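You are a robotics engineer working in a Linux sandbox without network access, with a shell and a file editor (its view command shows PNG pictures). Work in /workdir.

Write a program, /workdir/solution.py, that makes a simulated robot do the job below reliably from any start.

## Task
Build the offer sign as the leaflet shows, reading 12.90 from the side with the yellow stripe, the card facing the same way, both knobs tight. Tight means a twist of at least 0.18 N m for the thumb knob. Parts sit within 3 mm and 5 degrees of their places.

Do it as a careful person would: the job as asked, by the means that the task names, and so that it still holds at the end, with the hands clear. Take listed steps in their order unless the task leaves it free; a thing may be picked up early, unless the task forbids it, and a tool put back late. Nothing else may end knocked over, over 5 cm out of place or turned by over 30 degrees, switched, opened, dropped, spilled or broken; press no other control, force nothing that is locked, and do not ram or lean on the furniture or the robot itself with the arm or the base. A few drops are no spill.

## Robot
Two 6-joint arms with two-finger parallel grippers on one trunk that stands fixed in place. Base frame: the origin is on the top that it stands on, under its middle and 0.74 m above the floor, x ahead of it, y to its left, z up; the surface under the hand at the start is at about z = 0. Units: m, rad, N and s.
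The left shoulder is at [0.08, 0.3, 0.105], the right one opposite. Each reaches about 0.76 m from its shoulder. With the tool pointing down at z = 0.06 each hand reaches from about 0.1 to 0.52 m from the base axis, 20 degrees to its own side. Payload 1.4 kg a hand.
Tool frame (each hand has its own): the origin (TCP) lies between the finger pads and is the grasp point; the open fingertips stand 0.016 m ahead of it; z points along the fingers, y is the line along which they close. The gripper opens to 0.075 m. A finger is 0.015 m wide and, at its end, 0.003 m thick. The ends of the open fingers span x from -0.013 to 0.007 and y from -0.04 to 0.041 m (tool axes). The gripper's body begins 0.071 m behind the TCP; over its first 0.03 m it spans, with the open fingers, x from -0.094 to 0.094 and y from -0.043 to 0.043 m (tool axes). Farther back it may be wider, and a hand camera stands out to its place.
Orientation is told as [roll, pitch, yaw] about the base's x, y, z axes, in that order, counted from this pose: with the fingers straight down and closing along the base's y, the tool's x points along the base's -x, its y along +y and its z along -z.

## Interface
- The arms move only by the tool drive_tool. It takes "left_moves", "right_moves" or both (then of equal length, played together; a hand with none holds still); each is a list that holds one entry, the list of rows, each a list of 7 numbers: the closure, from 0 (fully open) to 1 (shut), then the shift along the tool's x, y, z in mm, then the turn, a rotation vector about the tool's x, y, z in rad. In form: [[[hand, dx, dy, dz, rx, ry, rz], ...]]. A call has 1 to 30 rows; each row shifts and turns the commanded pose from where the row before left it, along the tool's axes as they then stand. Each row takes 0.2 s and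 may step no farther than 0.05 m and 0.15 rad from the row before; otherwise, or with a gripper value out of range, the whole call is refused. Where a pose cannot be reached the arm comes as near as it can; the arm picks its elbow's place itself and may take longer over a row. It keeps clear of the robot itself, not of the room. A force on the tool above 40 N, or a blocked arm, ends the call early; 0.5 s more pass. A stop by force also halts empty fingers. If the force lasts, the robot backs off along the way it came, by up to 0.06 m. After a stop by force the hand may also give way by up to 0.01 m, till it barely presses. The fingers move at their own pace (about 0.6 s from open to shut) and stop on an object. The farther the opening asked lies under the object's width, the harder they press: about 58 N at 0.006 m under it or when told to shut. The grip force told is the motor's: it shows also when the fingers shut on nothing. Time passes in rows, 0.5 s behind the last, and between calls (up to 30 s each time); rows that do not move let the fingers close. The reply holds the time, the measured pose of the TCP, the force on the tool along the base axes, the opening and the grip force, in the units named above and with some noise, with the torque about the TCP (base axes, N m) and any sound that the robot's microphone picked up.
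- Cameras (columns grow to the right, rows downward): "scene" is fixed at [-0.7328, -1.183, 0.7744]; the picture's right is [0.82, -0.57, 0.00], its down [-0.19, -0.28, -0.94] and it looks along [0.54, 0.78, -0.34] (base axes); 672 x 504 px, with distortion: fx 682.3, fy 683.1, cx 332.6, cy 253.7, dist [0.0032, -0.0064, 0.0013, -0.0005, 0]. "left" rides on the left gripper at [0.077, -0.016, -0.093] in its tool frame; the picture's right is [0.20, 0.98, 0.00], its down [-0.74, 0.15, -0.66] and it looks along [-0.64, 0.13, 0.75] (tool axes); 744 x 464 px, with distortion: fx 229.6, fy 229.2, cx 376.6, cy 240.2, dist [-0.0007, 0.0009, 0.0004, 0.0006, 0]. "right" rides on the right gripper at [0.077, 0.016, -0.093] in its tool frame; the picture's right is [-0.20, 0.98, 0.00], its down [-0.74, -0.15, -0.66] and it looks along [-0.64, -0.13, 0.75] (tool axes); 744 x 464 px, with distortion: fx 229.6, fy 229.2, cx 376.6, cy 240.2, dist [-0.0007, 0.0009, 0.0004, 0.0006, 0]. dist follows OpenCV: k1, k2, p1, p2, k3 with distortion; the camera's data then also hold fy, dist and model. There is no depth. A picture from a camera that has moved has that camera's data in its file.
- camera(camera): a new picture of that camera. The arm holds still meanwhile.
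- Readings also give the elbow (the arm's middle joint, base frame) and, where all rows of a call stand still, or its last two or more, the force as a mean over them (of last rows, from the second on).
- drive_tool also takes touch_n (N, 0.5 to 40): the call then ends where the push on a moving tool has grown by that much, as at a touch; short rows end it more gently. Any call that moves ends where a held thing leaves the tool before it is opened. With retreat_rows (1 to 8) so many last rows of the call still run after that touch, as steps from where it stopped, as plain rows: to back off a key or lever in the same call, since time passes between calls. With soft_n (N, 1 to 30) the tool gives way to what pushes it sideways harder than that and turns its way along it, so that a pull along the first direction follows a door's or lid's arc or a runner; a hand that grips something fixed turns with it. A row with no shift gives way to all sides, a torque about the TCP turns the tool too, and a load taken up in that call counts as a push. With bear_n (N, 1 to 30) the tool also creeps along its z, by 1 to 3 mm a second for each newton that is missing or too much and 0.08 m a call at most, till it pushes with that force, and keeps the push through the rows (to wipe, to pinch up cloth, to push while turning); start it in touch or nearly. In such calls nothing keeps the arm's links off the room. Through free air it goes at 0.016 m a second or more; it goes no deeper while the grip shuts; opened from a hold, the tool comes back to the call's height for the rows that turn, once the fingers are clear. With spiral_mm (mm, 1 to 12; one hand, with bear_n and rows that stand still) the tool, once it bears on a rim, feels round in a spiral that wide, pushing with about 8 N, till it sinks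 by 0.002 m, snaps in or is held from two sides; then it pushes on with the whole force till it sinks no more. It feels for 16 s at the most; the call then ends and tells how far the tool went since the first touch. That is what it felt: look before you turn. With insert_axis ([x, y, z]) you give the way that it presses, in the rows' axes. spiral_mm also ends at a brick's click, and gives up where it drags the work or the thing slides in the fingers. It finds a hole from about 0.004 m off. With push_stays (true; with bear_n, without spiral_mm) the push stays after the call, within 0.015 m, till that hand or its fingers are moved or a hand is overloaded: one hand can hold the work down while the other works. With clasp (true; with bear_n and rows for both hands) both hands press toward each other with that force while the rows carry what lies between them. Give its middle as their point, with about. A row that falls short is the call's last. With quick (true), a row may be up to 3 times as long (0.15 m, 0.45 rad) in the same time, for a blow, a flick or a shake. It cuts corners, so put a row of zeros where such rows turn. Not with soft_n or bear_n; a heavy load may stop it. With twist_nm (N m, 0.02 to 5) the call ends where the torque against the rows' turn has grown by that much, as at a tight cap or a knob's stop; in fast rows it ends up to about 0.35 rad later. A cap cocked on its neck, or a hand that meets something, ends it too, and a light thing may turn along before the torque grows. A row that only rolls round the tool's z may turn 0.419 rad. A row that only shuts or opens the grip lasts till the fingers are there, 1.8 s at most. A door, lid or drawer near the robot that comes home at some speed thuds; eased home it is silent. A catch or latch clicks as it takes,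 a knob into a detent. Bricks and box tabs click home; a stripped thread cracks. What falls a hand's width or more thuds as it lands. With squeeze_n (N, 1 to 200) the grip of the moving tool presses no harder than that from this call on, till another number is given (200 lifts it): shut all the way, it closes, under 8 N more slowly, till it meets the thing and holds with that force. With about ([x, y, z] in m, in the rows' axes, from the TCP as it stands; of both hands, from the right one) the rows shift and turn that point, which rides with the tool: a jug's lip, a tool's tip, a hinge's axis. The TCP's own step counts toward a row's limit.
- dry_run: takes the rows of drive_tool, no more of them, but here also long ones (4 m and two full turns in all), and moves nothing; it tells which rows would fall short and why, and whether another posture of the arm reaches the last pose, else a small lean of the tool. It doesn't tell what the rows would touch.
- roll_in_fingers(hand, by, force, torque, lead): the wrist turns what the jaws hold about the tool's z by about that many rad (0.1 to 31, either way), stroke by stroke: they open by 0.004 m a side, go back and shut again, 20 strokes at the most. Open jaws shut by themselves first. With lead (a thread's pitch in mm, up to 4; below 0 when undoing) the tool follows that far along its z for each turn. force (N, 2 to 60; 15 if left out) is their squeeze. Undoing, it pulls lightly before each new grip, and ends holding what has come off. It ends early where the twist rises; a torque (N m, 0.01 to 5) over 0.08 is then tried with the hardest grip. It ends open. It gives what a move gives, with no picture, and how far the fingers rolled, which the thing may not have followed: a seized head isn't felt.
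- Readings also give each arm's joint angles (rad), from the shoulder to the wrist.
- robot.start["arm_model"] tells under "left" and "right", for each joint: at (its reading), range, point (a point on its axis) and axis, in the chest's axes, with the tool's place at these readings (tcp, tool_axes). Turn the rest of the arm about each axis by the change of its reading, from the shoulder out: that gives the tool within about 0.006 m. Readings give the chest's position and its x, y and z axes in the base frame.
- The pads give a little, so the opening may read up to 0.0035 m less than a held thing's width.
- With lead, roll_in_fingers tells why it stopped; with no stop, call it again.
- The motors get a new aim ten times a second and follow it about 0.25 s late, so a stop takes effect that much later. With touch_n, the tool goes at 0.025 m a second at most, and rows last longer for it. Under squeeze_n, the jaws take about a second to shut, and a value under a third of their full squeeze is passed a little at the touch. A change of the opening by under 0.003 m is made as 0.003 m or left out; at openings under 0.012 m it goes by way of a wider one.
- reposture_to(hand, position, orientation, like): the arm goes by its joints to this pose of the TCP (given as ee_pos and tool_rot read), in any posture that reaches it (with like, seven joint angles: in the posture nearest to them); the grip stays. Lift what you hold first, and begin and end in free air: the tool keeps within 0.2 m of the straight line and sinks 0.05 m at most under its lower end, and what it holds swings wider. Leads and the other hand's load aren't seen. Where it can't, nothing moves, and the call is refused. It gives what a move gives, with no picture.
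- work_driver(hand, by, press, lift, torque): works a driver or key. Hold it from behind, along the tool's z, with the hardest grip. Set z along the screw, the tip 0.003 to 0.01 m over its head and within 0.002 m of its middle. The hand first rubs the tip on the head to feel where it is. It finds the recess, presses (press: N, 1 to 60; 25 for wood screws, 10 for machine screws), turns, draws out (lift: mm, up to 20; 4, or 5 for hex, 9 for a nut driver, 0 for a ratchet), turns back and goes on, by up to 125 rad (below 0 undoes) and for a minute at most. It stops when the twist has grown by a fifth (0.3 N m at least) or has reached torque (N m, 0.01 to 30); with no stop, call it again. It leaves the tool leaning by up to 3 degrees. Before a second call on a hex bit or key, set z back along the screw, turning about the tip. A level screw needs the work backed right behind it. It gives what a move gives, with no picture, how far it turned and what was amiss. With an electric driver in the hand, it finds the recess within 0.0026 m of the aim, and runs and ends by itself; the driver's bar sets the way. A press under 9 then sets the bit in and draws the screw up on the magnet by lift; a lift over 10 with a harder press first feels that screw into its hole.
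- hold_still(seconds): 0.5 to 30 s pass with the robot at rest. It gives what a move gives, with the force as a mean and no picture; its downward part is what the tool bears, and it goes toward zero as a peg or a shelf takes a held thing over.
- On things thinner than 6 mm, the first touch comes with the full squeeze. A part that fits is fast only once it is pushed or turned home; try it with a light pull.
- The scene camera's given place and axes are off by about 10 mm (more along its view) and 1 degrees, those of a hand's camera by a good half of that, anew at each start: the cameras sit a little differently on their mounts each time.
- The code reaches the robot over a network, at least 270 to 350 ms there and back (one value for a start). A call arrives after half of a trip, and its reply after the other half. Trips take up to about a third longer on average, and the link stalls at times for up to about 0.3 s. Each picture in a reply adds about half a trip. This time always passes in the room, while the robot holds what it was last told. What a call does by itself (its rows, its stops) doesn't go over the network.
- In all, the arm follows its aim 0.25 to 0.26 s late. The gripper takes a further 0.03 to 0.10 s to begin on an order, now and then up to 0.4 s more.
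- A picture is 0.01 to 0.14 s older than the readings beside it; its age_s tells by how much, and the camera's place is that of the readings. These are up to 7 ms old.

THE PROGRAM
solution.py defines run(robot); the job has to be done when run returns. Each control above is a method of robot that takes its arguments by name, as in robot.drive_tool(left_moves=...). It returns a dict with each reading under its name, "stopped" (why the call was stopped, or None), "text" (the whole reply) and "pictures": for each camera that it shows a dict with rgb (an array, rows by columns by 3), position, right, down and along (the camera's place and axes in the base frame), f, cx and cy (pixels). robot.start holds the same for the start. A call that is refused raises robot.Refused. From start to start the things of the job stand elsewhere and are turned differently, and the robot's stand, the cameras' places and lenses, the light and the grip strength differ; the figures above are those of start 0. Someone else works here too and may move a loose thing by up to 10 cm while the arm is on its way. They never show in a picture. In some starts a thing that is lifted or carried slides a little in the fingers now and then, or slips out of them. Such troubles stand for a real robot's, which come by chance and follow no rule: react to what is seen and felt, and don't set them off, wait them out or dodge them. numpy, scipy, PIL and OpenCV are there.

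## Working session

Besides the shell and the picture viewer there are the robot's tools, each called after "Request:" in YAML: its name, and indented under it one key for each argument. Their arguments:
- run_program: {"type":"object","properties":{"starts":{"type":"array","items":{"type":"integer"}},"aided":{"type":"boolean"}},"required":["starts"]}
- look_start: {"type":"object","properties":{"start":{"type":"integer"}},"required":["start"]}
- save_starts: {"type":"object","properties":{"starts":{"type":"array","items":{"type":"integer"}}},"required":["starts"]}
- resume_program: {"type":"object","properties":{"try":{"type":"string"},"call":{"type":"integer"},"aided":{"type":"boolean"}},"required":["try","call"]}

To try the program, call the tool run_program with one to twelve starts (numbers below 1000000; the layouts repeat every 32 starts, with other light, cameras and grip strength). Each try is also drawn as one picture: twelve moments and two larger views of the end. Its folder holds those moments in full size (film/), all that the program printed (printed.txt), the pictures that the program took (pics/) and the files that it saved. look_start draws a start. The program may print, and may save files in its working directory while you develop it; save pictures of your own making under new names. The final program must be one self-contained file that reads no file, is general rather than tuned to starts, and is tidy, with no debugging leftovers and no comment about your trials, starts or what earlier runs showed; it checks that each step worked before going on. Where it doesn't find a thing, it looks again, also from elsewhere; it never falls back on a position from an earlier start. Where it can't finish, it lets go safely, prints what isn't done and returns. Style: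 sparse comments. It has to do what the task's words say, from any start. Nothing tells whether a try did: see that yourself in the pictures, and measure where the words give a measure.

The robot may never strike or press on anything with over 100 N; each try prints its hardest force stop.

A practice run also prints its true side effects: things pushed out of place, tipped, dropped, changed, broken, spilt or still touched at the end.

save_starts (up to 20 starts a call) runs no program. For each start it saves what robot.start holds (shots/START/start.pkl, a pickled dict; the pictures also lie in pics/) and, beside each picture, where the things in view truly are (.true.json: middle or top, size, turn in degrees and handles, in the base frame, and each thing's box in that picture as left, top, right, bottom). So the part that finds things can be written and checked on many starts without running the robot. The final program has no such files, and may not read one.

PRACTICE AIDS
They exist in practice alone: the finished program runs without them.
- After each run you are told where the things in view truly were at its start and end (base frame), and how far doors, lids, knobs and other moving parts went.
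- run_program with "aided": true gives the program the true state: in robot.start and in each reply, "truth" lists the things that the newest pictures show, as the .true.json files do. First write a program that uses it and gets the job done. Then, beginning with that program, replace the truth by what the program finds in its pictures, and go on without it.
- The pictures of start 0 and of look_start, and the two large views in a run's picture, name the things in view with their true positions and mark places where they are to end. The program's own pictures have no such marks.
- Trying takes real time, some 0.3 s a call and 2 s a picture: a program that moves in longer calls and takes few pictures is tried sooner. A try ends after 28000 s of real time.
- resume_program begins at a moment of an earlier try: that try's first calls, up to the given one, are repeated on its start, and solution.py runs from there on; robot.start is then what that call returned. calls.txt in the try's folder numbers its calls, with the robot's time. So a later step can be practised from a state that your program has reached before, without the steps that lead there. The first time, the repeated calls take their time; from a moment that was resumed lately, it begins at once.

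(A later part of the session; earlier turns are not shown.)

```bash
cd /workdir; python - <<'E'
import sys;sys.path.insert(0,'tools')
from ed import *
sub('r_','    def row_stands(','    def carry(','''    def row_stands(self):
        """Whether the last two pictures still show the fitted tiles in their groove."""
        for tile in self.built.intersection(self.tiles):
            if max(self.locate(tile, self.pictures[-2:], tile.scatter(SEATED)), default=1) < 0.3:
                self.built.remove(tile)
                self.lost.append(tile)
        return not self.lost

''')
rep('r_','errors[:, 0] *= 0.7','errors[:, 0] *= 0.2')
rep('r_','places if self.lost[0] is thing else [])','places if self.lost[0] is thing else [self.lost[0].pose()])')
rep('m_','PUSHED = np.array([5, 5, 1, 40, 40, 25]) * 1e-3\n','')
sub('n_','def tile_seats(','def card_seats(','''def tile_seats(rail, mark):
    """A tile comes in clear of its inner neighbour, from above or from a side, and closes up to it.

    The outer ones push the row together till they drop into the groove, and then slide back to its ends.
    """
    shape, x = TILES[mark], TILE_PLACES[mark]
    clear, push = 0.007 * np.sign(x) * (mark != "."), -0.001 * np.sign(x) * (mark in "10")
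    local = inv(place(TILE_RAIL)) @ place(shape, x)
    end = [(clear, 0, 0.01), (push, 0, 0.01), (push, 0, 0)] + [(-1.5 * push, 0, 0)] * (mark in "10")
    return [Seat(rail, local, [(clear, 0, 0.056), *end]),
            *(Seat(rail, local, [(clear, y, 0.014), (clear, y / 2, 0.014), *end], 0.7) for y in (-0.034, 0.034))]


''')
E
grep -n PUSHED src/*.py; for s in 188 190; do grep -v ODD runs/035_start$s/log.txt | sed -n '/the card call/,/the knobs/p' | cut -c1-190; done
```

```text
===== the card call 615 cpu 94 clock 1300.0
 615 plan [ 0.2888 -1.      1.      0.    ] card bel [-42.4, 182.0, 42.9] tilt [0.7, 0.1] yaw 6.5 err [-0.4, -0.0, -0.1] 0.5 t0
 622 check [0.7241 0.9506] card bel [-42.4, 182.0, 42.9] tilt [0.7, 0.2] yaw 6.5 err [-0.4, -0.0, -0.1] 0.5 t0
 624 check [1.     0.9506] card bel [-42.4, 182.0, 42.8] tilt [0.8, 0.2] yaw 6.5 err [-0.4, -0.0, -0.2] 0.5 t0
 626 at None card bel [-42.4, 182.0, 42.8] tilt [0.9, 0.1] yaw 6.5 err [-0.4, -0.0, -0.2] 0.5 t0
 629 residual [-0.0007 -0.0009 -0.0006]
 629 residual [-0.0007 -0.0009 -0.0006]
 630 gap 0.0034
 632 lifted None card bel [-42.2, 182.4, 64.5] tilt [3.7, 0.2] yaw 6.9 err [-0.2, 0.4, -0.5] -0.1 t0 hand [3.4, 0.5, 19.6]
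 634 watch 1.6109
 638 both [0.7078] card bel [2.9, 0.4, 145.1] tilt [2.2, 10.2] yaw -0.9 err [0.9, 0.4, -0.9] -0.9 t1 hand [3.6, 0.4, 20.4]
 641 both [0.7451 0.963 ] card bel [1.4, -0.9, 148.5] tilt [-12.2, 5.0] yaw 0.0 err [0.4, 0.1, -0.5] 0.0 t1 hand [3.8, -0.0, 20.0]
 649 both [0.7333 1.    ] card bel [-0.0, 0.2, 151.1] tilt [3.3, -3.0] yaw -0.1 err [1.0, 1.2, 0.1] -0.1 t0 hand [3.7, 0.8, 20.7]
 650 down 0.000 0.0056 card bel [-1.8, 1.8, 141.5] tilt [15.9, -14.2] yaw -0.3 err [0.2, 0.8, -0.5] -0.3 t1 hand [4.0, 0.4, 19.8]
 651  wiggled 0.0009 card bel [-0.2, 0.7, 136.9] tilt [2.8, 4.2] yaw 0.3 err [0.8, 0.7, -0.1] 0.3 t0 hand [3.7, 0.3, 20.4]
 655 both [0.7414 0.9487] card bel [0.2, 0.4, 136.3] tilt [-5.2, 0.4] yaw 0.1 err [1.2, 0.4, 0.3] 0.1 t0
===== the top rail call 655 cpu 98 clock 1380.7
 655 plan [1.2064 1.     1.     0.    ] top rail bel [-148.7, 320.8, 5.3] tilt [0.9, 1.4] yaw 47.4 err [-0.7, 0.8, -0.7] 0.4 t0
 662 check [0.9615 0.918 ] top rail bel [-148.7, 320.8, 5.3] tilt [0.9, 1.3] yaw 47.4 err [-0.7, 0.8, -0.7] 0.4 t0
 664 check [0.9385 1.    ] top rail bel [-148.7, 320.8, 5.3] tilt [1.0, 1.3] yaw 47.4 err [-0.7, 0.8, -0.7] 0.4 t0
 666 at None top rail bel [-148.7, 320.8, 5.3] tilt [1.0, 1.3] yaw 47.4 err [-0.7, 0.8, -0.7] 0.4 t0
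 669 residual [ 0.001  -0.0014  0.0005]
 669 residual [ 0.001  -0.0014  0.0005]
 670 gap 0.0234
 672 lifted None top rail bel [-146.4, 319.2, 26.2] tilt [-1.2, 6.9] yaw 47.3 err [0.6, 1.2, 1.2] -0.7 t1 hand [-54.0, -0.3, 70.0]
 674 watch 2.9082
 678 both [0.7938 0.9756] top rail bel [-2.8, 1.8, 218.6] tilt [20.0, 11.1] yaw 1.4 err [1.2, 0.8, 0.6] 0.4 t1 hand [-53.1, 0.4, 70.1]
 681 both [0.7917 0.9231] top rail bel [1.1, 2.1, 199.3] tilt [0.6, -4.3] yaw 0.7 err [1.1, 1.1, -0.7] 0.7 t1 hand [-53.5, 0.8, 69.4]
 689 both [0.7835 0.9706] top rail bel [0.2, 0.7, 197.0] tilt [1.7, 1.8] yaw 0.4 err [1.2, 1.7, -1.0] 1.4 t1 hand [-53.6, 0.8, 69.1]
 692 both [0.8061 0.9118] top rail bel [0.7, -0.6, 196.9] tilt [0.6, 5.8] yaw 0.2 err [1.7, 2.4, -1.1] 1.2 t1 hand [-53.1, 0.4, 68.9]
 695 both [0.7041 0.9091] top rail bel [0.6, -0.5, 197.0] tilt [0.5, 1.0] yaw 0.0 err [1.6, 2.5, -1.0] 1.0 t1 hand [-53.1, 0.5, 69.2]
 696 down 0.015 0.0035 top rail bel [1.5, -0.6, 186.5] tilt [-10.4, -6.9] yaw -0.3 err [0.5, 3.4, -0.5] 1.7 t2 hand [-53.6, -0.3, 70.4]
 697  wiggled 0.0032 top rail bel [3.6, -0.9, 186.2] tilt [-10.9, -0.3] yaw -0.6 err [0.6, 3.1, -0.8] 1.4 t2 hand [-53.7, -0.1, 70.1]
 698  wiggled 0.0024 top rail bel [0.5, 2.1, 185.4] tilt [-15.7, -7.0] yaw -0.7 err [-0.5, 5.1, -1.6] 1.3 t2 hand [-55.2, -2.0, 70.4]
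 699 down 0.000 0.0143 top rail bel [5.1, 1.1, 182.3] tilt [-42.5, -25.7] yaw -0.7 err [0.1, 4.1, -1.7] 1.3 t4 hand [-54.8, -1.0, 69.9]
 700  wiggled 0.0164 top rail bel [2.5, 0.7, 184.4] tilt [-24.3, -7.9] yaw -0.4 err [0.5, 4.7, -1.6] 1.6 t3 hand [-54.4, -1.6, 69.7]
 701  wiggled 0.0171 top rail bel [0.9, -0.1, 185.1] tilt [-16.8, -13.9] yaw -0.2 err [-0.1, 4.9, -0.9] 1.8 t2 hand [-54.3, -1.8, 70.6]
 702  wiggled 0.0174 top rail bel [0.1, -0.6, 185.4] tilt [-15.8, -10.2] yaw -0.4 err [1.1, 3.4, -1.6] 1.6 t2 hand [-54.0, -0.3, 69.2]
 702 trouble: the top rail does not go in None top rail bel [0.1, -0.6, 185.4] tilt [-15.8, -10.2] yaw -0.4 err [1.1, 3.4, -1.6] 1.6 t2 hand [-54.0, -0.3, 69.2]
 705 both [0.8021 0.8636] top rail bel [-0.2, -1.3, 193.1] tilt [-7.3, 4.3] yaw -0.4 err [0.8, 2.7, -1.9] 1.6 t2 hand [-53.0, 0.6, 69.6]
 709 watch 2.9066
 713 both [0.9072 0.875 ] top rail bel [0.0, -0.5, 223.1] tilt [-7.5, 2.9] yaw 0.0 err [0.0, 2.5, -0.9] 1.0 t1 hand [-53.7, 0.4, 70.1]
 716 both [0.8    0.9744] top rail bel [-0.9, -2.2, 197.4] tilt [0.2, -0.6] yaw -0.7 err [0.1, 2.8, -1.6] 1.3 t1 hand [-53.8, -0.0, 69.7]
 724 both [0.8542 0.8824] top rail bel [0.9, -0.4, 197.2] tilt [0.0, -0.2] yaw -0.1 err [0.9, 2.6, -1.8] 0.9 t1 hand [-53.7, 0.3, 69.4]
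 727 both [0.8144 0.9   ] top rail bel [0.8, -0.4, 196.8] tilt [-0.8, 1.7] yaw -0.1 err [0.8, 2.6, -1.2] 0.9 t1 hand [-53.2, 0.3, 70.0]
 731 both [0.7708 0.9   ] top rail bel [0.7, -0.4, 196.7] tilt [-0.9, 3.1] yaw -0.1 err [0.7, 2.6, -1.3] 0.9 t1 hand [-53.4, 0.3, 70.1]
 738 down 0.015 0.0028 top rail bel [1.4, 0.5, 185.8] tilt [-5.7, -5.9] yaw -0.2 err [0.4, 2.5, -2.2] 0.8 t2 hand [-54.2, 0.5, 69.7]
 739 down 0.000 0.014 top rail bel [5.2, 4.6, 182.0] tilt [-41.4, -38.8] yaw -0.3 err [0.2, 3.6, -2.0] 1.7 t4 hand [-54.3, -0.6, 69.9]
 740  wiggled 0.0157 top rail bel [0.9, -2.2, 183.7] tilt [-17.5, -11.1] yaw -0.4 err [-0.1, 3.8, -2.3] 1.6 t2 hand [-54.7, -0.9, 70.0]
 741  wiggled 0.0166 top rail bel [0.6, -2.4, 184.6] tilt [-10.1, -2.5] yaw -0.3 err [-0.4, 3.6, -2.4] 1.7 t2 hand [-54.9, -0.6, 70.2]
 742  wiggled 0.0167 top rail bel [-1.2, -1.4, 184.7] tilt [-10.4, -1.0] yaw -0.2 err [-0.2, 2.6, -2.3] 0.8 t2 hand [-54.6, 0.3, 70.1]
 742 trouble: the top rail does not go in None top rail bel [-1.2, -1.4, 184.7] tilt [-10.4, -1.0] yaw -0.2 err [-0.2, 2.6, -2.3] 0.8 t2 hand [-54.6, 0.3, 70.1]
 745 both [0.8105 0.8511] top rail bel [-1.4, -3.0, 198.6] tilt [-16.4, 7.3] yaw -0.7 err [0.6, 1.0, -0.4] 0.3 t2 hand [-53.3, 0.9, 69.8]
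 748 watch 2.9077
 752 both [0.9082 0.8667] top rail bel [0.2, -1.4, 222.2] tilt [-2.7, 0.2] yaw 0.1 err [0.2, 1.6, -0.8] 1.1 t1 hand [-53.7, 0.7, 69.7]
 755 both [0.8247 0.9706] top rail bel [1.2, -0.0, 197.7] tilt [1.0, -0.9] yaw 0.1 err [0.2, 2.0, -1.3] 1.1 t1 hand [-54.1, 0.6, 69.8]
 762 both [0.8438 0.8824] top rail bel [0.3, -0.9, 197.5] tilt [-3.2, 5.3] yaw -0.1 err [0.3, 2.1, -1.5] 0.9 t1 hand [-54.2, 0.4, 69.7]
 768 both [0.8229 0.9706] top rail bel [-0.0, -0.1, 197.0] tilt [0.9, 3.8] yaw 0.1 err [-0.0, 1.9, -1.0] 1.1 t1 hand [-53.9, 0.7, 70.4]
 769 down 0.015 0.0032 top rail bel [0.9, 0.5, 186.2] tilt [-4.5, -7.1] yaw 0.0 err [0.9, 2.5, -1.8] 1.0 t2 hand [-53.8, 0.2, 69.2]
 770  wiggled 0.003 top rail bel [0.9, -0.0, 186.0] tilt [-7.9, 0.4] yaw -0.3 err [-0.1, 4.0, -1.0] 1.7 t2 hand [-54.0, -1.3, 70.5]
 771 down 0.000 0.0144 top rail bel [5.3, 2.6, 182.4] tilt [-40.7, -33.4] yaw -0.4 err [0.3, 2.6, -1.6] 1.6 t4 hand [-54.2, 0.1, 69.7]
 772  wiggled 0.0161 top rail bel [1.2, -0.9, 184.1] tilt [-22.0, -11.8] yaw -0.5 err [0.2, 3.1, -1.9] 1.5 t3 hand [-54.5, -0.4, 69.7]
 773  wiggled 0.017 top rail bel [-0.6, -0.3, 185.0] tilt [-13.2, -6.4] yaw -0.1 err [0.4, 2.7, -2.0] 0.9 t2 hand [-54.3, -0.0, 69.4]
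 774  wiggled 0.0166 top rail bel [0.0, -0.4, 184.6] tilt [-13.2, -5.4] yaw 0.0 err [0.0, 2.6, -2.4] 1.0 t2 hand [-54.9, 0.0, 69.4]
 774 trouble: the top rail does not go in None top rail bel [0.0, -0.4, 184.6] tilt [-13.2, -5.4] yaw 0.0 err [0.0, 2.6, -2.4] 1.0 t2 hand [-54.9, 0.0, 69.4]
 777 both [0.8351 0.9231] top rail bel [0.3, -1.0, 197.1] tilt [-11.5, 10.1] yaw 0.1 err [0.3, 3.0, -1.9] 1.1 t2 hand [-54.3, -0.1, 70.0]
 780 watch 2.9009
 784 both [0.8958 0.6977] top rail bel [-1.0, 0.0, 222.1] tilt [-4.8, 5.9] yaw 0.0 err [0.0, 2.0, -0.9] 1.0 t1 hand [-54.1, 0.7, 70.3]
 787 both [0.7872 0.9487] top rail bel [-0.2, 1.3, 196.9] tilt [3.3, -0.4] yaw 0.2 err [0.8, 2.3, -1.1] 1.2 t1 hand [-53.2, 0.5, 69.9]
 791 both [0.8404 0.9211] top rail bel [0.3, -0.3, 196.8] tilt [0.7, 3.2] yaw -0.0 err [0.3, 2.7, -1.2] 1.0 t1 hand [-53.8, 0.0, 70.4]
 792 down 0.015 0.0031 top rail bel [0.7, 2.3, 186.1] tilt [-5.7, -8.2] yaw 0.1 err [-0.3, 4.3, -1.9] 1.1 t2 hand [-54.7, -1.5, 70.3]
 793  wiggled 0.0029 top rail bel [2.4, -0.6, 185.9] tilt [-9.4, -3.1] yaw -0.1 err [0.4, 3.4, -1.1] 1.9 t2 hand [-53.7, -0.6, 70.5]
 794 down 0.000 0.014 top rail bel [5.2, 4.2, 182.0] tilt [-39.3, -42.4] yaw -0.5 err [0.2, 3.2, -2.0] 1.5 t5 hand [-54.7, -0.3, 69.9]
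 795  wiggled 0.0161 top rail bel [0.2, -0.3, 184.0] tilt [-21.4, -11.7] yaw -0.2 err [0.2, 3.7, -2.0] 1.8 t3 hand [-54.5, -0.9, 70.0]
 796  wiggled 0.0163 top rail bel [0.3, -2.7, 184.3] tilt [-16.3, -9.2] yaw -0.5 err [0.3, 2.3, -1.7] 1.5 t2 hand [-54.2, 0.4, 70.0]
 797  wiggled 0.0165 top rail bel [3.4, -1.2, 184.5] tilt [-18.3, -6.9] yaw -0.5 err [0.4, 2.8, -1.5] 1.5 t2 hand [-54.0, -0.0, 70.1]
 797 trouble: the top rail does not go in None top rail bel [3.4, -1.2, 184.5] tilt [-18.3, -6.9] yaw -0.5 err [0.4, 2.8, -1.5] 1.5 t2 hand [-54.0, -0.0, 70.1]
 800 both [0.8191 0.8462] top rail bel [4.5, -0.2, 196.7] tilt [-23.2, 4.4] yaw -0.4 err [0.5, 2.8, -1.3] 1.6 t3 hand [-54.0, 0.0, 69.8]
 804 watch 2.4605
 808 both [0.5851 0.9149] top rail bel [-96.9, -96.1, 39.6] tilt [-25.6, -15.4] yaw 1.1 err [0.1, 0.9, -0.4] 0.1 t3 hand [-54.0, 0.6, 69.3]
 813 check [1.    0.875] top rail bel [-98.2, -95.8, 6.0] tilt [0.4, 0.0] yaw 1.6 err [-0.2, -0.8, -0.0] -0.4 t0
 813 plan [ 0.7372 -1.      1.      0.    ] top rail bel [-98.2, -95.8, 6.0] tilt [0.4, 0.0] yaw 1.6 err [-0.2, -0.8, -0.0] -0.4 t0
 821 check [1.     0.7755] top rail bel [-98.6, -95.8, 6.0] tilt [0.2, 0.1] yaw 1.6 err [-0.6, -0.8, 0.0] -0.4 t0
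 823 check [0.9444 0.7667] top rail bel [-97.9, -95.7, 5.9] tilt [0.7, 0.3] yaw 1.7 err [0.1, -0.7, -0.1] -0.3 t0
 825 at None top rail bel [-97.6, -95.7, 5.9] tilt [1.4, 0.2] yaw 1.6 err [0.4, -0.7, -0.1] -0.4 t0
 828 residual [ 0.0029 -0.0003  0.0014]
 831 residual [0.0026 0.001  0.0019]
 832 gap 0.023
 834 lifted None top rail bel [-98.9, -95.4, 30.9] tilt [10.8, -3.3] yaw 1.9 err [-0.9, -0.4, 1.9] -0.1 t0 hand [-7.1, -0.4, 24.6]
 836 watch 2.9076
 840 both [0.6952 0.8929] top rail bel [0.3, -0.9, 220.9] tilt [-5.8, 0.0] yaw 0.5 err [0.3, 0.1, 0.9] 0.5 t0 hand [-7.4, 0.1, 25.9]
 843 both [0.7551 0.9464] top rail bel [-0.4, -0.1, 195.6] tilt [-4.0, -0.9] yaw 0.4 err [-0.4, -0.1, 0.6] 0.4 t0 hand [-7.0, -0.2, 25.5]
 851 both [0.7732 0.8929] top rail bel [0.2, 0.7, 197.4] tilt [2.4, -1.7] yaw -0.1 err [0.2, 0.7, 0.4] -0.1 t0 hand [-7.4, 0.5, 25.8]
 854 both [0.7732 0.9286] top rail bel [0.7, 0.1, 197.0] tilt [0.5, 1.4] yaw -0.1 err [-0.3, 0.1, 0.0] -0.1 t0 hand [-7.3, -0.2, 25.2]
 855 down 0.015 -0.0001 top rail bel [-0.6, 0.2, 182.9] tilt [3.3, -3.2] yaw -0.0 err [-0.6, 0.2, -0.1] -0.0 t1 hand [-7.1, -0.0, 24.9]
 856 down 0.000 0.0002 top rail bel [-0.4, 0.3, 168.2] tilt [7.1, -6.7] yaw -0.0 err [-0.4, 0.3, -0.8] -0.0 t1 hand [-7.8, -0.0, 24.5]
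 860 both [0.8265 0.8889] top rail bel [-0.3, -0.0, 167.9] tilt [3.6, -0.0] yaw 0.1 err [-0.3, -0.0, -0.1] 0.1 t0
===== the knobs call 860 cpu 115 clock 1810.9
===== the card call 637 cpu 117 clock 1417.6
 637 plan [ 0.3497 -1.      1.      0.    ] card bel [-46.2, 191.9, 43.1] tilt [-1.4, -5.7] yaw -0.7 err [0.5, 1.0, 0.1] 0.3 t0
 644 check [0.9844] card bel [-46.2, 191.9, 43.1] tilt [-1.4, -5.7] yaw -0.7 err [0.5, 1.0, 0.1] 0.3 t0
 646 check [0.8088] card bel [-46.2, 191.9, 43.1] tilt [-1.4, -5.8] yaw -0.7 err [0.5, 1.0, 0.1] 0.3 t0
 648 at None card bel [-46.2, 191.9, 43.1] tilt [-1.4, -5.9] yaw -0.7 err [0.5, 1.0, 0.1] 0.3 t0
 651 residual [-0.0004 -0.0002  0.0009]
 651 residual [-0.0004 -0.0002  0.0009]
 652 gap 0.0032
 654 lifted None card bel [-45.1, 191.6, 74.7] tilt [5.4, 1.7] yaw -0.9 err [0.9, 1.3, -0.3] 0.1 t0 hand [2.2, -1.4, 17.5]
 656 watch 1.8712
 661 both [0.5584] card bel [-2.7, -0.3, 148.9] tilt [-6.6, 14.9] yaw 0.0 err [-2.7, 1.1, 0.9] 0.0 t1 hand [2.4, -1.0, 18.2]
 664 both [0.5696 0.9412] card bel [0.4, 0.9, 151.2] tilt [6.6, -2.4] yaw -0.2 err [-2.4, 0.9, 0.2] -0.2 t1 hand [2.5, -0.8, 17.5]
 668 both [0.5641 1.    ] card bel [0.4, 0.1, 150.3] tilt [4.3, -1.6] yaw 0.1 err [-3.2, 0.8, 0.3] -0.9 t1 hand [1.9, -0.7, 18.1]
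 669 down 0.000 0.0059 card bel [5.2, 0.5, 141.9] tilt [-23.4, -14.9] yaw -0.2 err [-2.6, 1.2, -0.1] -0.2 t2 hand [2.1, -1.0, 17.4]
 670  wiggled 0.0056 card bel [3.2, 1.1, 141.7] tilt [-23.1, 0.5] yaw -0.0 err [-2.5, 1.1, -0.3] -0.0 t2 hand [2.0, -0.9, 17.2]
 671  wiggled 0.0057 card bel [-0.4, 1.1, 141.7] tilt [-21.7, -11.7] yaw 0.3 err [-4.6, 1.1, -0.3] 0.3 t2 hand [0.4, -0.9, 18.6]
 672  wiggled 0.0058 card bel [2.0, 0.5, 141.8] tilt [-21.2, -15.9] yaw 0.2 err [-2.9, 1.2, -0.2] 0.2 t3 hand [1.8, -1.0, 17.6]
 672 trouble: the card does not go in None card bel [2.0, 0.5, 141.8] tilt [-21.2, -15.9] yaw 0.2 err [-2.9, 1.2, -0.2] 0.2 t3 hand [1.8, -1.0, 17.6]
 675 both [0.641] card bel [2.9, 0.8, 148.5] tilt [-33.6, -10.0] yaw 0.9 err [-2.8, 0.8, 0.5] 0.9 t3 hand [2.2, -0.2, 18.3]
 679 watch 1.8816
 683 both [0.7051 0.931 ] card bel [-0.2, 1.6, 150.6] tilt [0.3, -7.4] yaw 1.4 err [-2.3, 0.9, 0.6] 1.4 t1 hand [2.4, -0.7, 18.0]
 686 both [0.7215 0.898 ] card bel [1.9, 0.9, 150.7] tilt [-2.2, -0.5] yaw -1.3 err [-1.7, 1.6, 0.7] 0.7 t1 hand [2.4, -0.6, 17.9]
 694 both [0.8831 0.9333] card bel [0.9, 0.5, 150.3] tilt [0.2, -1.6] yaw -0.0 err [-1.9, 1.9, 0.3] -0.0 t1 hand [1.9, -0.7, 17.9]
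 695 down 0.000 0.0082 card bel [1.9, -0.7, 144.2] tilt [-8.8, -27.7] yaw 0.1 err [-1.6, 1.4, 0.2] 0.1 t2 hand [2.0, -0.2, 17.6]
 696  wiggled 0.0076 card bel [-0.1, 1.9, 143.6] tilt [-14.7, -8.7] yaw 0.4 err [-3.0, 1.9, -0.4] 0.4 t1 hand [0.6, -0.7, 18.0]
 697  wiggled 0.007 card bel [4.0, 0.9, 143.0] tilt [-22.9, -8.2] yaw -0.1 err [-1.7, 2.3, 0.0] 0.9 t2 hand [1.9, -1.0, 17.5]
 698  wiggled 0.0071 card bel [3.6, 0.5, 143.1] tilt [-16.9, -14.6] yaw -0.1 err [-2.0, 1.9, 0.1] 0.9 t2 hand [1.6, -0.7, 17.7]
 698 trouble: the card does not go in None card bel [3.6, 0.5, 143.1] tilt [-16.9, -14.6] yaw -0.1 err [-2.0, 1.9, 0.1] 0.9 t2 hand [1.6, -0.7, 17.7]
 701 both [0.7692 1.    ] card bel [3.5, 0.2, 149.0] tilt [-18.1, -13.1] yaw 0.1 err [-1.4, 2.4, 0.0] 1.1 t2 hand [1.9, -0.8, 17.5]
 705 watch 1.8816
 710 both [0.8462 0.9412] card bel [1.1, 0.6, 150.9] tilt [-2.0, -0.8] yaw -0.3 err [-1.7, 2.1, -0.1] 0.7 t1 hand [1.5, -0.4, 17.7]
 713 both [0.7692 0.7333] card bel [0.2, 0.5, 149.5] tilt [-6.4, -6.9] yaw -0.3 err [-1.2, 2.0, -0.5] 0.7 t1 hand [2.3, -0.5, 18.6]
 721 both [0.7179 0.8667] card bel [1.5, -0.9, 150.4] tilt [-0.7, 3.4] yaw -0.1 err [-1.3, 2.0, -0.6] 0.9 t1 hand [1.4, -0.7, 18.7]
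 726 both [0.7564 0.8571] card bel [-1.1, 0.4, 150.6] tilt [1.6, 1.1] yaw 0.2 err [-1.1, 1.8, -0.4] 0.2 t1 hand [2.4, -0.7, 19.0]
 734 both [0.6667 0.7647] card bel [1.7, 0.0, 149.9] tilt [7.6, 1.9] yaw -0.2 err [-1.2, 1.5, -1.1] 0.8 t1 hand [1.7, -0.5, 19.2]
 739 down 0.000 -0.0007 card bel [0.4, 0.2, 135.3] tilt [0.9, -8.2] yaw 0.1 err [0.4, 1.6, -0.7] 0.1 t2 hand [3.1, -0.6, 18.6]
 743 both [0.9216 0.8919] card bel [0.2, -0.1, 136.5] tilt [-2.2, -0.3] yaw -0.2 err [-0.5, 0.6, 0.5] -0.2 t0
===== the top rail call 743 cpu 129 clock 1640.7
 744 plan [1.5847 1.     1.     0.    ] top rail bel [-356.2, 261.3, 5.7] tilt [1.0, 1.0] yaw -176.4 err [-1.2, 1.1, -0.3] -0.4 t0
 751 check [0.8667] top rail bel [-353.7, 260.1, 5.7] tilt [1.6, 1.1] yaw -176.1 err [1.3, -0.2, -0.3] -0.1 t0
 753 check [0.9571] top rail bel [-355.1, 260.0, 5.8] tilt [0.6, 0.9] yaw -176.1 err [-0.2, -0.2, -0.2] -0.1 t0
 755 at None top rail bel [-355.0, 260.0, 5.8] tilt [1.0, 0.7] yaw -176.1 err [-0.0, -0.3, -0.2] -0.1 t0
 757 residual [ 0.0009  0.0005 -0.    ]
 757 residual [ 0.0009  0.0005 -0.    ]
 758 gap 0.023
 760 lifted None top rail bel [-354.3, 261.3, 34.9] tilt [-6.9, -5.8] yaw -176.2 err [0.7, -0.4, -0.1] -0.2 t0 hand [-24.5, 0.3, 38.9]
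 762 watch 3.1504
 766 both [0.6825 0.6087] top rail bel [-13.6, 2.7, 227.8] tilt [-9.8, 5.3] yaw -179.7 err [0.5, -0.1, 0.8] 0.3 t1 hand [-22.2, 0.4, 38.7]
 769 both [0.9677 0.6087] top rail bel [-2.5, -1.1, 196.4] tilt [7.1, -3.3] yaw -179.9 err [1.1, 1.0, 1.4] 1.1 t0 hand [-21.2, -0.4, 37.2]
 773 both [0.9677 0.6232] top rail bel [-0.2, 0.7, 196.4] tilt [1.3, -4.0] yaw -179.9 err [0.6, 1.4, 1.4] 1.1 t0 hand [-21.8, -0.7, 37.5]
 781 both [0.9516 0.6087] top rail bel [-0.2, -0.1, 192.1] tilt [8.5, -1.8] yaw 180.0 err [1.2, 1.3, 1.1] 1.0 t1 hand [-21.4, -0.6, 36.9]
 789 both [0.9839 0.6286] top rail bel [-0.5, 0.6, 192.6] tilt [8.4, -4.3] yaw -180.0 err [0.2, 1.3, 0.6] 1.0 t1 hand [-22.5, -0.5, 37.2]
 796 down 0.015 0.0122 top rail bel [5.9, -1.8, 195.2] tilt [-39.8, 11.9] yaw 180.0 err [0.2, 3.9, 0.2] 1.0 t3 hand [-22.7, -3.1, 36.9]
 797  wiggled 0.0096 top rail bel [-0.5, 1.2, 192.6] tilt [-14.7, -1.0] yaw -179.7 err [0.9, 4.0, 1.6] 1.3 t1 hand [-21.3, -3.3, 37.4]
 798  wiggled 0.0087 top rail bel [-2.1, -3.3, 191.7] tilt [-12.7, -1.9] yaw 179.4 err [-0.7, -0.5, 1.7] 0.4 t1 hand [-22.3, 1.2, 38.6]
 799  wiggled 0.0088 top rail bel [2.6, 4.1, 191.8] tilt [-19.7, -0.6] yaw -179.5 err [0.5, 3.4, 2.8] 1.5 t1 hand [-20.6, -2.7, 38.6]
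 800  wiggled 0.0104 top rail bel [-2.0, -1.2, 193.4] tilt [-14.3, 2.4] yaw 179.8 err [0.9, 3.1, 2.4] 0.8 t1 hand [-20.7, -2.3, 38.1]
 800 trouble: the top rail does not go in None top rail bel [-2.0, -1.2, 193.4] tilt [-14.3, 2.4] yaw 179.8 err [0.9, 3.1, 2.4] 0.8 t1 hand [-20.7, -2.3, 38.1]
 803 both [0.9516 0.7206] top rail bel [-3.3, -2.7, 197.5] tilt [7.9, 3.5] yaw 179.8 err [1.0, 1.5, 1.5] 0.8 t1 hand [-20.3, -0.7, 37.7]
 806 watch 3.1617
 810 both [0.9677 0.6571] top rail bel [-9.1, 2.8, 221.8] tilt [-7.7, -7.6] yaw -179.9 err [0.8, 1.3, 0.8] 1.1 t1 hand [-20.9, -0.7, 37.3]
 813 both [0.918 1.   ] top rail bel [1.0, 0.5, 193.1] tilt [8.3, 6.7] yaw 179.6 err [3.1, 1.2, 1.1] 0.6 t1 hand [-21.3, -0.3, 38.1]
 821 both [0.9194 1.    ] top rail bel [-0.4, 1.0, 195.0] tilt [5.7, 2.1] yaw -179.8 err [3.2, 1.7, 1.0] 0.2 t1 hand [-21.3, -0.3, 38.4]
 829 both [0.9516 0.8088] top rail bel [-0.9, -0.1, 195.4] tilt [3.0, -4.8] yaw -179.5 err [2.6, 3.4, 1.4] 1.5 t0 hand [-20.3, -1.1, 38.4]
 837 both [0.9683 0.6567] top rail bel [-1.7, -0.7, 195.3] tilt [5.1, -0.4] yaw -179.8 err [0.4, 2.9, 1.3] 1.2 t1 hand [-21.2, -0.8, 38.8]
 844 down 0.015 0.0057 top rail bel [6.2, -1.4, 188.7] tilt [-25.0, 5.6] yaw -179.8 err [0.5, 2.9, 0.7] 1.2 t2 hand [-21.6, -0.8, 38.3]
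 845  wiggled 0.006 top rail bel [-0.2, -2.6, 189.0] tilt [-16.5, 5.3] yaw 179.7 err [-1.0, 1.0, 1.0] 0.7 t2 hand [-22.4, 1.2, 39.6]
 846  wiggled 0.0052 top rail bel [2.0, 1.5, 188.2] tilt [-25.8, 4.6] yaw -179.7 err [-0.1, 3.6, 1.2] 1.3 t2 hand [-21.7, -1.5, 39.1]
 847  wiggled 0.0051 top rail bel [1.7, -0.7, 188.1] tilt [-24.2, -1.8] yaw -179.8 err [-1.1, 2.2, 1.1] 1.2 t2 hand [-22.5, -0.1, 39.7]
 847 trouble: the top rail does not go in None top rail bel [1.7, -0.7, 188.1] tilt [-24.2, -1.8] yaw -179.8 err [-1.1, 2.2, 1.1] 1.2 t2 hand [-22.5, -0.1, 39.7]
 850 both [0.9355 0.9839] top rail bel [3.0, 1.5, 200.5] tilt [-28.6, 4.1] yaw -179.9 err [3.7, 3.6, 1.5] 1.1 t2 hand [-21.1, -1.3, 38.6]
 853 watch 3.1363
 857 both [0.9032 1.    ] top rail bel [-12.9, 6.4, 220.2] tilt [2.2, -6.6] yaw 180.0 err [4.1, 3.6, 1.2] 1.0 t0 hand [-20.5, -1.1, 37.9]
 860 both [0.9355 0.9559] top rail bel [-0.7, 2.0, 197.4] tilt [-0.8, -6.2] yaw -179.3 err [2.1, 4.8, 1.4] 1.7 t1 hand [-21.0, -1.3, 38.8]
 868 both [0.9839 0.6522] top rail bel [-2.1, 0.1, 196.2] tilt [4.8, -5.2] yaw -179.8 err [0.7, 4.4, 1.2] 2.2 t1 hand [-21.1, -1.3, 38.5]
 876 both [0.9839 0.6522] top rail bel [-1.5, 0.1, 197.1] tilt [3.6, -3.3] yaw -179.9 err [0.6, 3.6, 1.1] 2.1 t1 hand [-21.2, -0.8, 38.2]
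 884 both [0.9355 0.6571] top rail bel [-0.2, 0.4, 196.2] tilt [2.8, -1.2] yaw -180.0 err [0.5, 3.9, 1.2] 2.0 t1 hand [-20.9, -1.2, 38.3]
 885 down 0.015 0.0058 top rail bel [5.7, -0.1, 188.8] tilt [-21.3, 6.5] yaw -179.8 err [0.0, 5.5, 0.8] 2.2 t2 hand [-21.5, -2.8, 38.4]
 886  wiggled 0.0054 top rail bel [0.2, -3.4, 188.4] tilt [-19.2, 2.5] yaw 179.7 err [-1.2, 0.9, 0.4] 1.7 t2 hand [-22.6, 1.9, 38.8]
 887  wiggled 0.0058 top rail bel [1.7, 4.3, 188.8] tilt [-16.3, 0.6] yaw -179.6 err [0.2, 4.3, 0.8] 1.4 t2 hand [-21.3, -1.6, 38.2]
 888  wiggled 0.0052 top rail bel [1.9, 1.6, 188.2] tilt [-19.2, -6.5] yaw -179.5 err [-0.2, 5.1, 0.2] 1.5 t2 hand [-22.1, -2.4, 38.0]
 888 trouble: the top rail does not go in None top rail bel [1.9, 1.6, 188.2] tilt [-19.2, -6.5] yaw -179.5 err [-0.2, 5.1, 0.2] 1.5 t2 hand [-22.1, -2.4, 38.0]
 891 both [0.9683 0.6571] top rail bel [-0.4, 1.3, 196.6] tilt [-17.6, -7.8] yaw -179.6 err [0.3, 3.5, 1.6] 1.4 t1 hand [-21.1, -1.1, 38.5]
 894 watch 3.1419
 898 both [0.9839 0.6377] top rail bel [-13.0, 4.5, 222.8] tilt [-3.7, -9.8] yaw -179.9 err [0.4, 2.4, 0.8] 2.1 t1 hand [-21.1, -0.3, 37.4]
 901 both [1.     0.6471] top rail bel [-1.3, 0.7, 194.2] tilt [15.1, -0.7] yaw 179.9 err [0.8, 2.8, 1.2] 1.9 t1 hand [-21.1, -0.8, 37.7]
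 909 both [0.9839 0.6667] top rail bel [0.7, -0.9, 194.0] tilt [4.4, -0.0] yaw 179.8 err [0.7, 3.4, 1.0] 1.8 t1 hand [-21.2, -1.7, 37.6]
 917 both [0.9677 0.7391] top rail bel [0.9, -0.2, 198.8] tilt [-3.2, -2.0] yaw 180.0 err [0.9, 2.7, 1.8] 1.0 t1 hand [-20.5, -1.1, 38.0]
 925 both [1.     0.6957] top rail bel [0.7, 0.2, 195.4] tilt [4.4, 0.0] yaw 180.0 err [0.7, 1.6, 1.4] 1.0 t1 hand [-21.0, -0.2, 37.9]
 932 down 0.015 0.0062 top rail bel [4.5, -2.9, 189.2] tilt [-22.8, 7.4] yaw 179.8 err [-0.4, 2.0, 1.2] 0.8 t2 hand [-21.9, -0.5, 38.5]
 933  wiggled 0.0063 top rail bel [1.7, 0.4, 189.3] tilt [-16.8, 4.5] yaw 180.0 err [-0.4, 2.5, 1.3] 1.0 t2 hand [-21.9, -1.0, 38.6]
 934  wiggled 0.0018 top rail bel [-1.7, 3.9, 184.8] tilt [3.0, -0.9] yaw -179.7 err [0.4, 3.2, 0.8] 1.3 t1 hand [-21.6, -1.8, 37.7]
 935 down 0.000 0.0023 top rail bel [2.0, 0.8, 170.3] tilt [-8.1, 3.6] yaw -179.8 err [-0.8, 2.2, 1.3] 1.2 t1 hand [-22.1, -0.7, 38.9]
 939 both [0.9639 0.6341] top rail bel [-0.3, 0.6, 168.7] tilt [2.4, -0.1] yaw 179.7 err [-0.3, 0.6, 0.7] -0.3 t0
===== the knobs call 939 cpu 143 clock 1997.8
```

```bash
cd /workdir && ls && wc -l src/* && ls runs | tail -20 && cat tools/build.py
```

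```text
bak
data
dev
pics
runs
shots
solution.py
src
start0
tools
view
   133 src/a_geom.py
   197 src/b_arm.py
   176 src/c_shapes.py
   100 src/d_picture.py
   106 src/e_belief.py
   176 src/f_track.py
   264 src/g_sight.py
   212 src/h_plan.py
   159 src/i_drive.py
   218 src/j1_survey.py
   108 src/j2_read.py
   158 src/j3_seek.py
   273 src/k_grasp.py
   242 src/m_handle.py
    52 src/n_seats.py
    83 src/p_knobs.py
    60 src/q_rake.py
   225 src/r_job.py
    11 src/z_run.py
  2953 total
034_start139
034_start140
034_start142
034_start143
034_start145
034_start149
034_start158
035_start164
035_start167
035_start182
035_start183
035_start184
035_start185
035_start186
035_start187
035_start188
035_start189
035_start190
035_start191
036_start189
import glob,sys,os
def source(extra=()):
    return '\n\n'.join(open(f).read().rstrip('\n')+'\n' for f in sorted(glob.glob('/workdir/src/[a-z]*.py'))+list(extra))
def load(extra=()):
    """build the library as module 'sol'"""
    os.makedirs('/tmp/b',exist_ok=True);p='/tmp/b/sol%d.py'%os.getpid();open(p,'w').write(source(extra))
    import importlib.util
    sp=importlib.util.spec_from_file_location('sol',p);m=importlib.util.module_from_spec(sp);sys.modules['sol']=m;sp.loader.exec_module(m)
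    import numpy as np;np.set_printoptions(precision=4,suppress=True,linewidth=170)
    return m
if __name__=='__main__':
    s=source(sys.argv[1:])
    if len(sys.argv)==1: s=''.join(l for l in s.splitlines(True) if not l.lstrip().startswith(('note(','keep(')))
    open('/workdir/solution.py','w').write(s)
```

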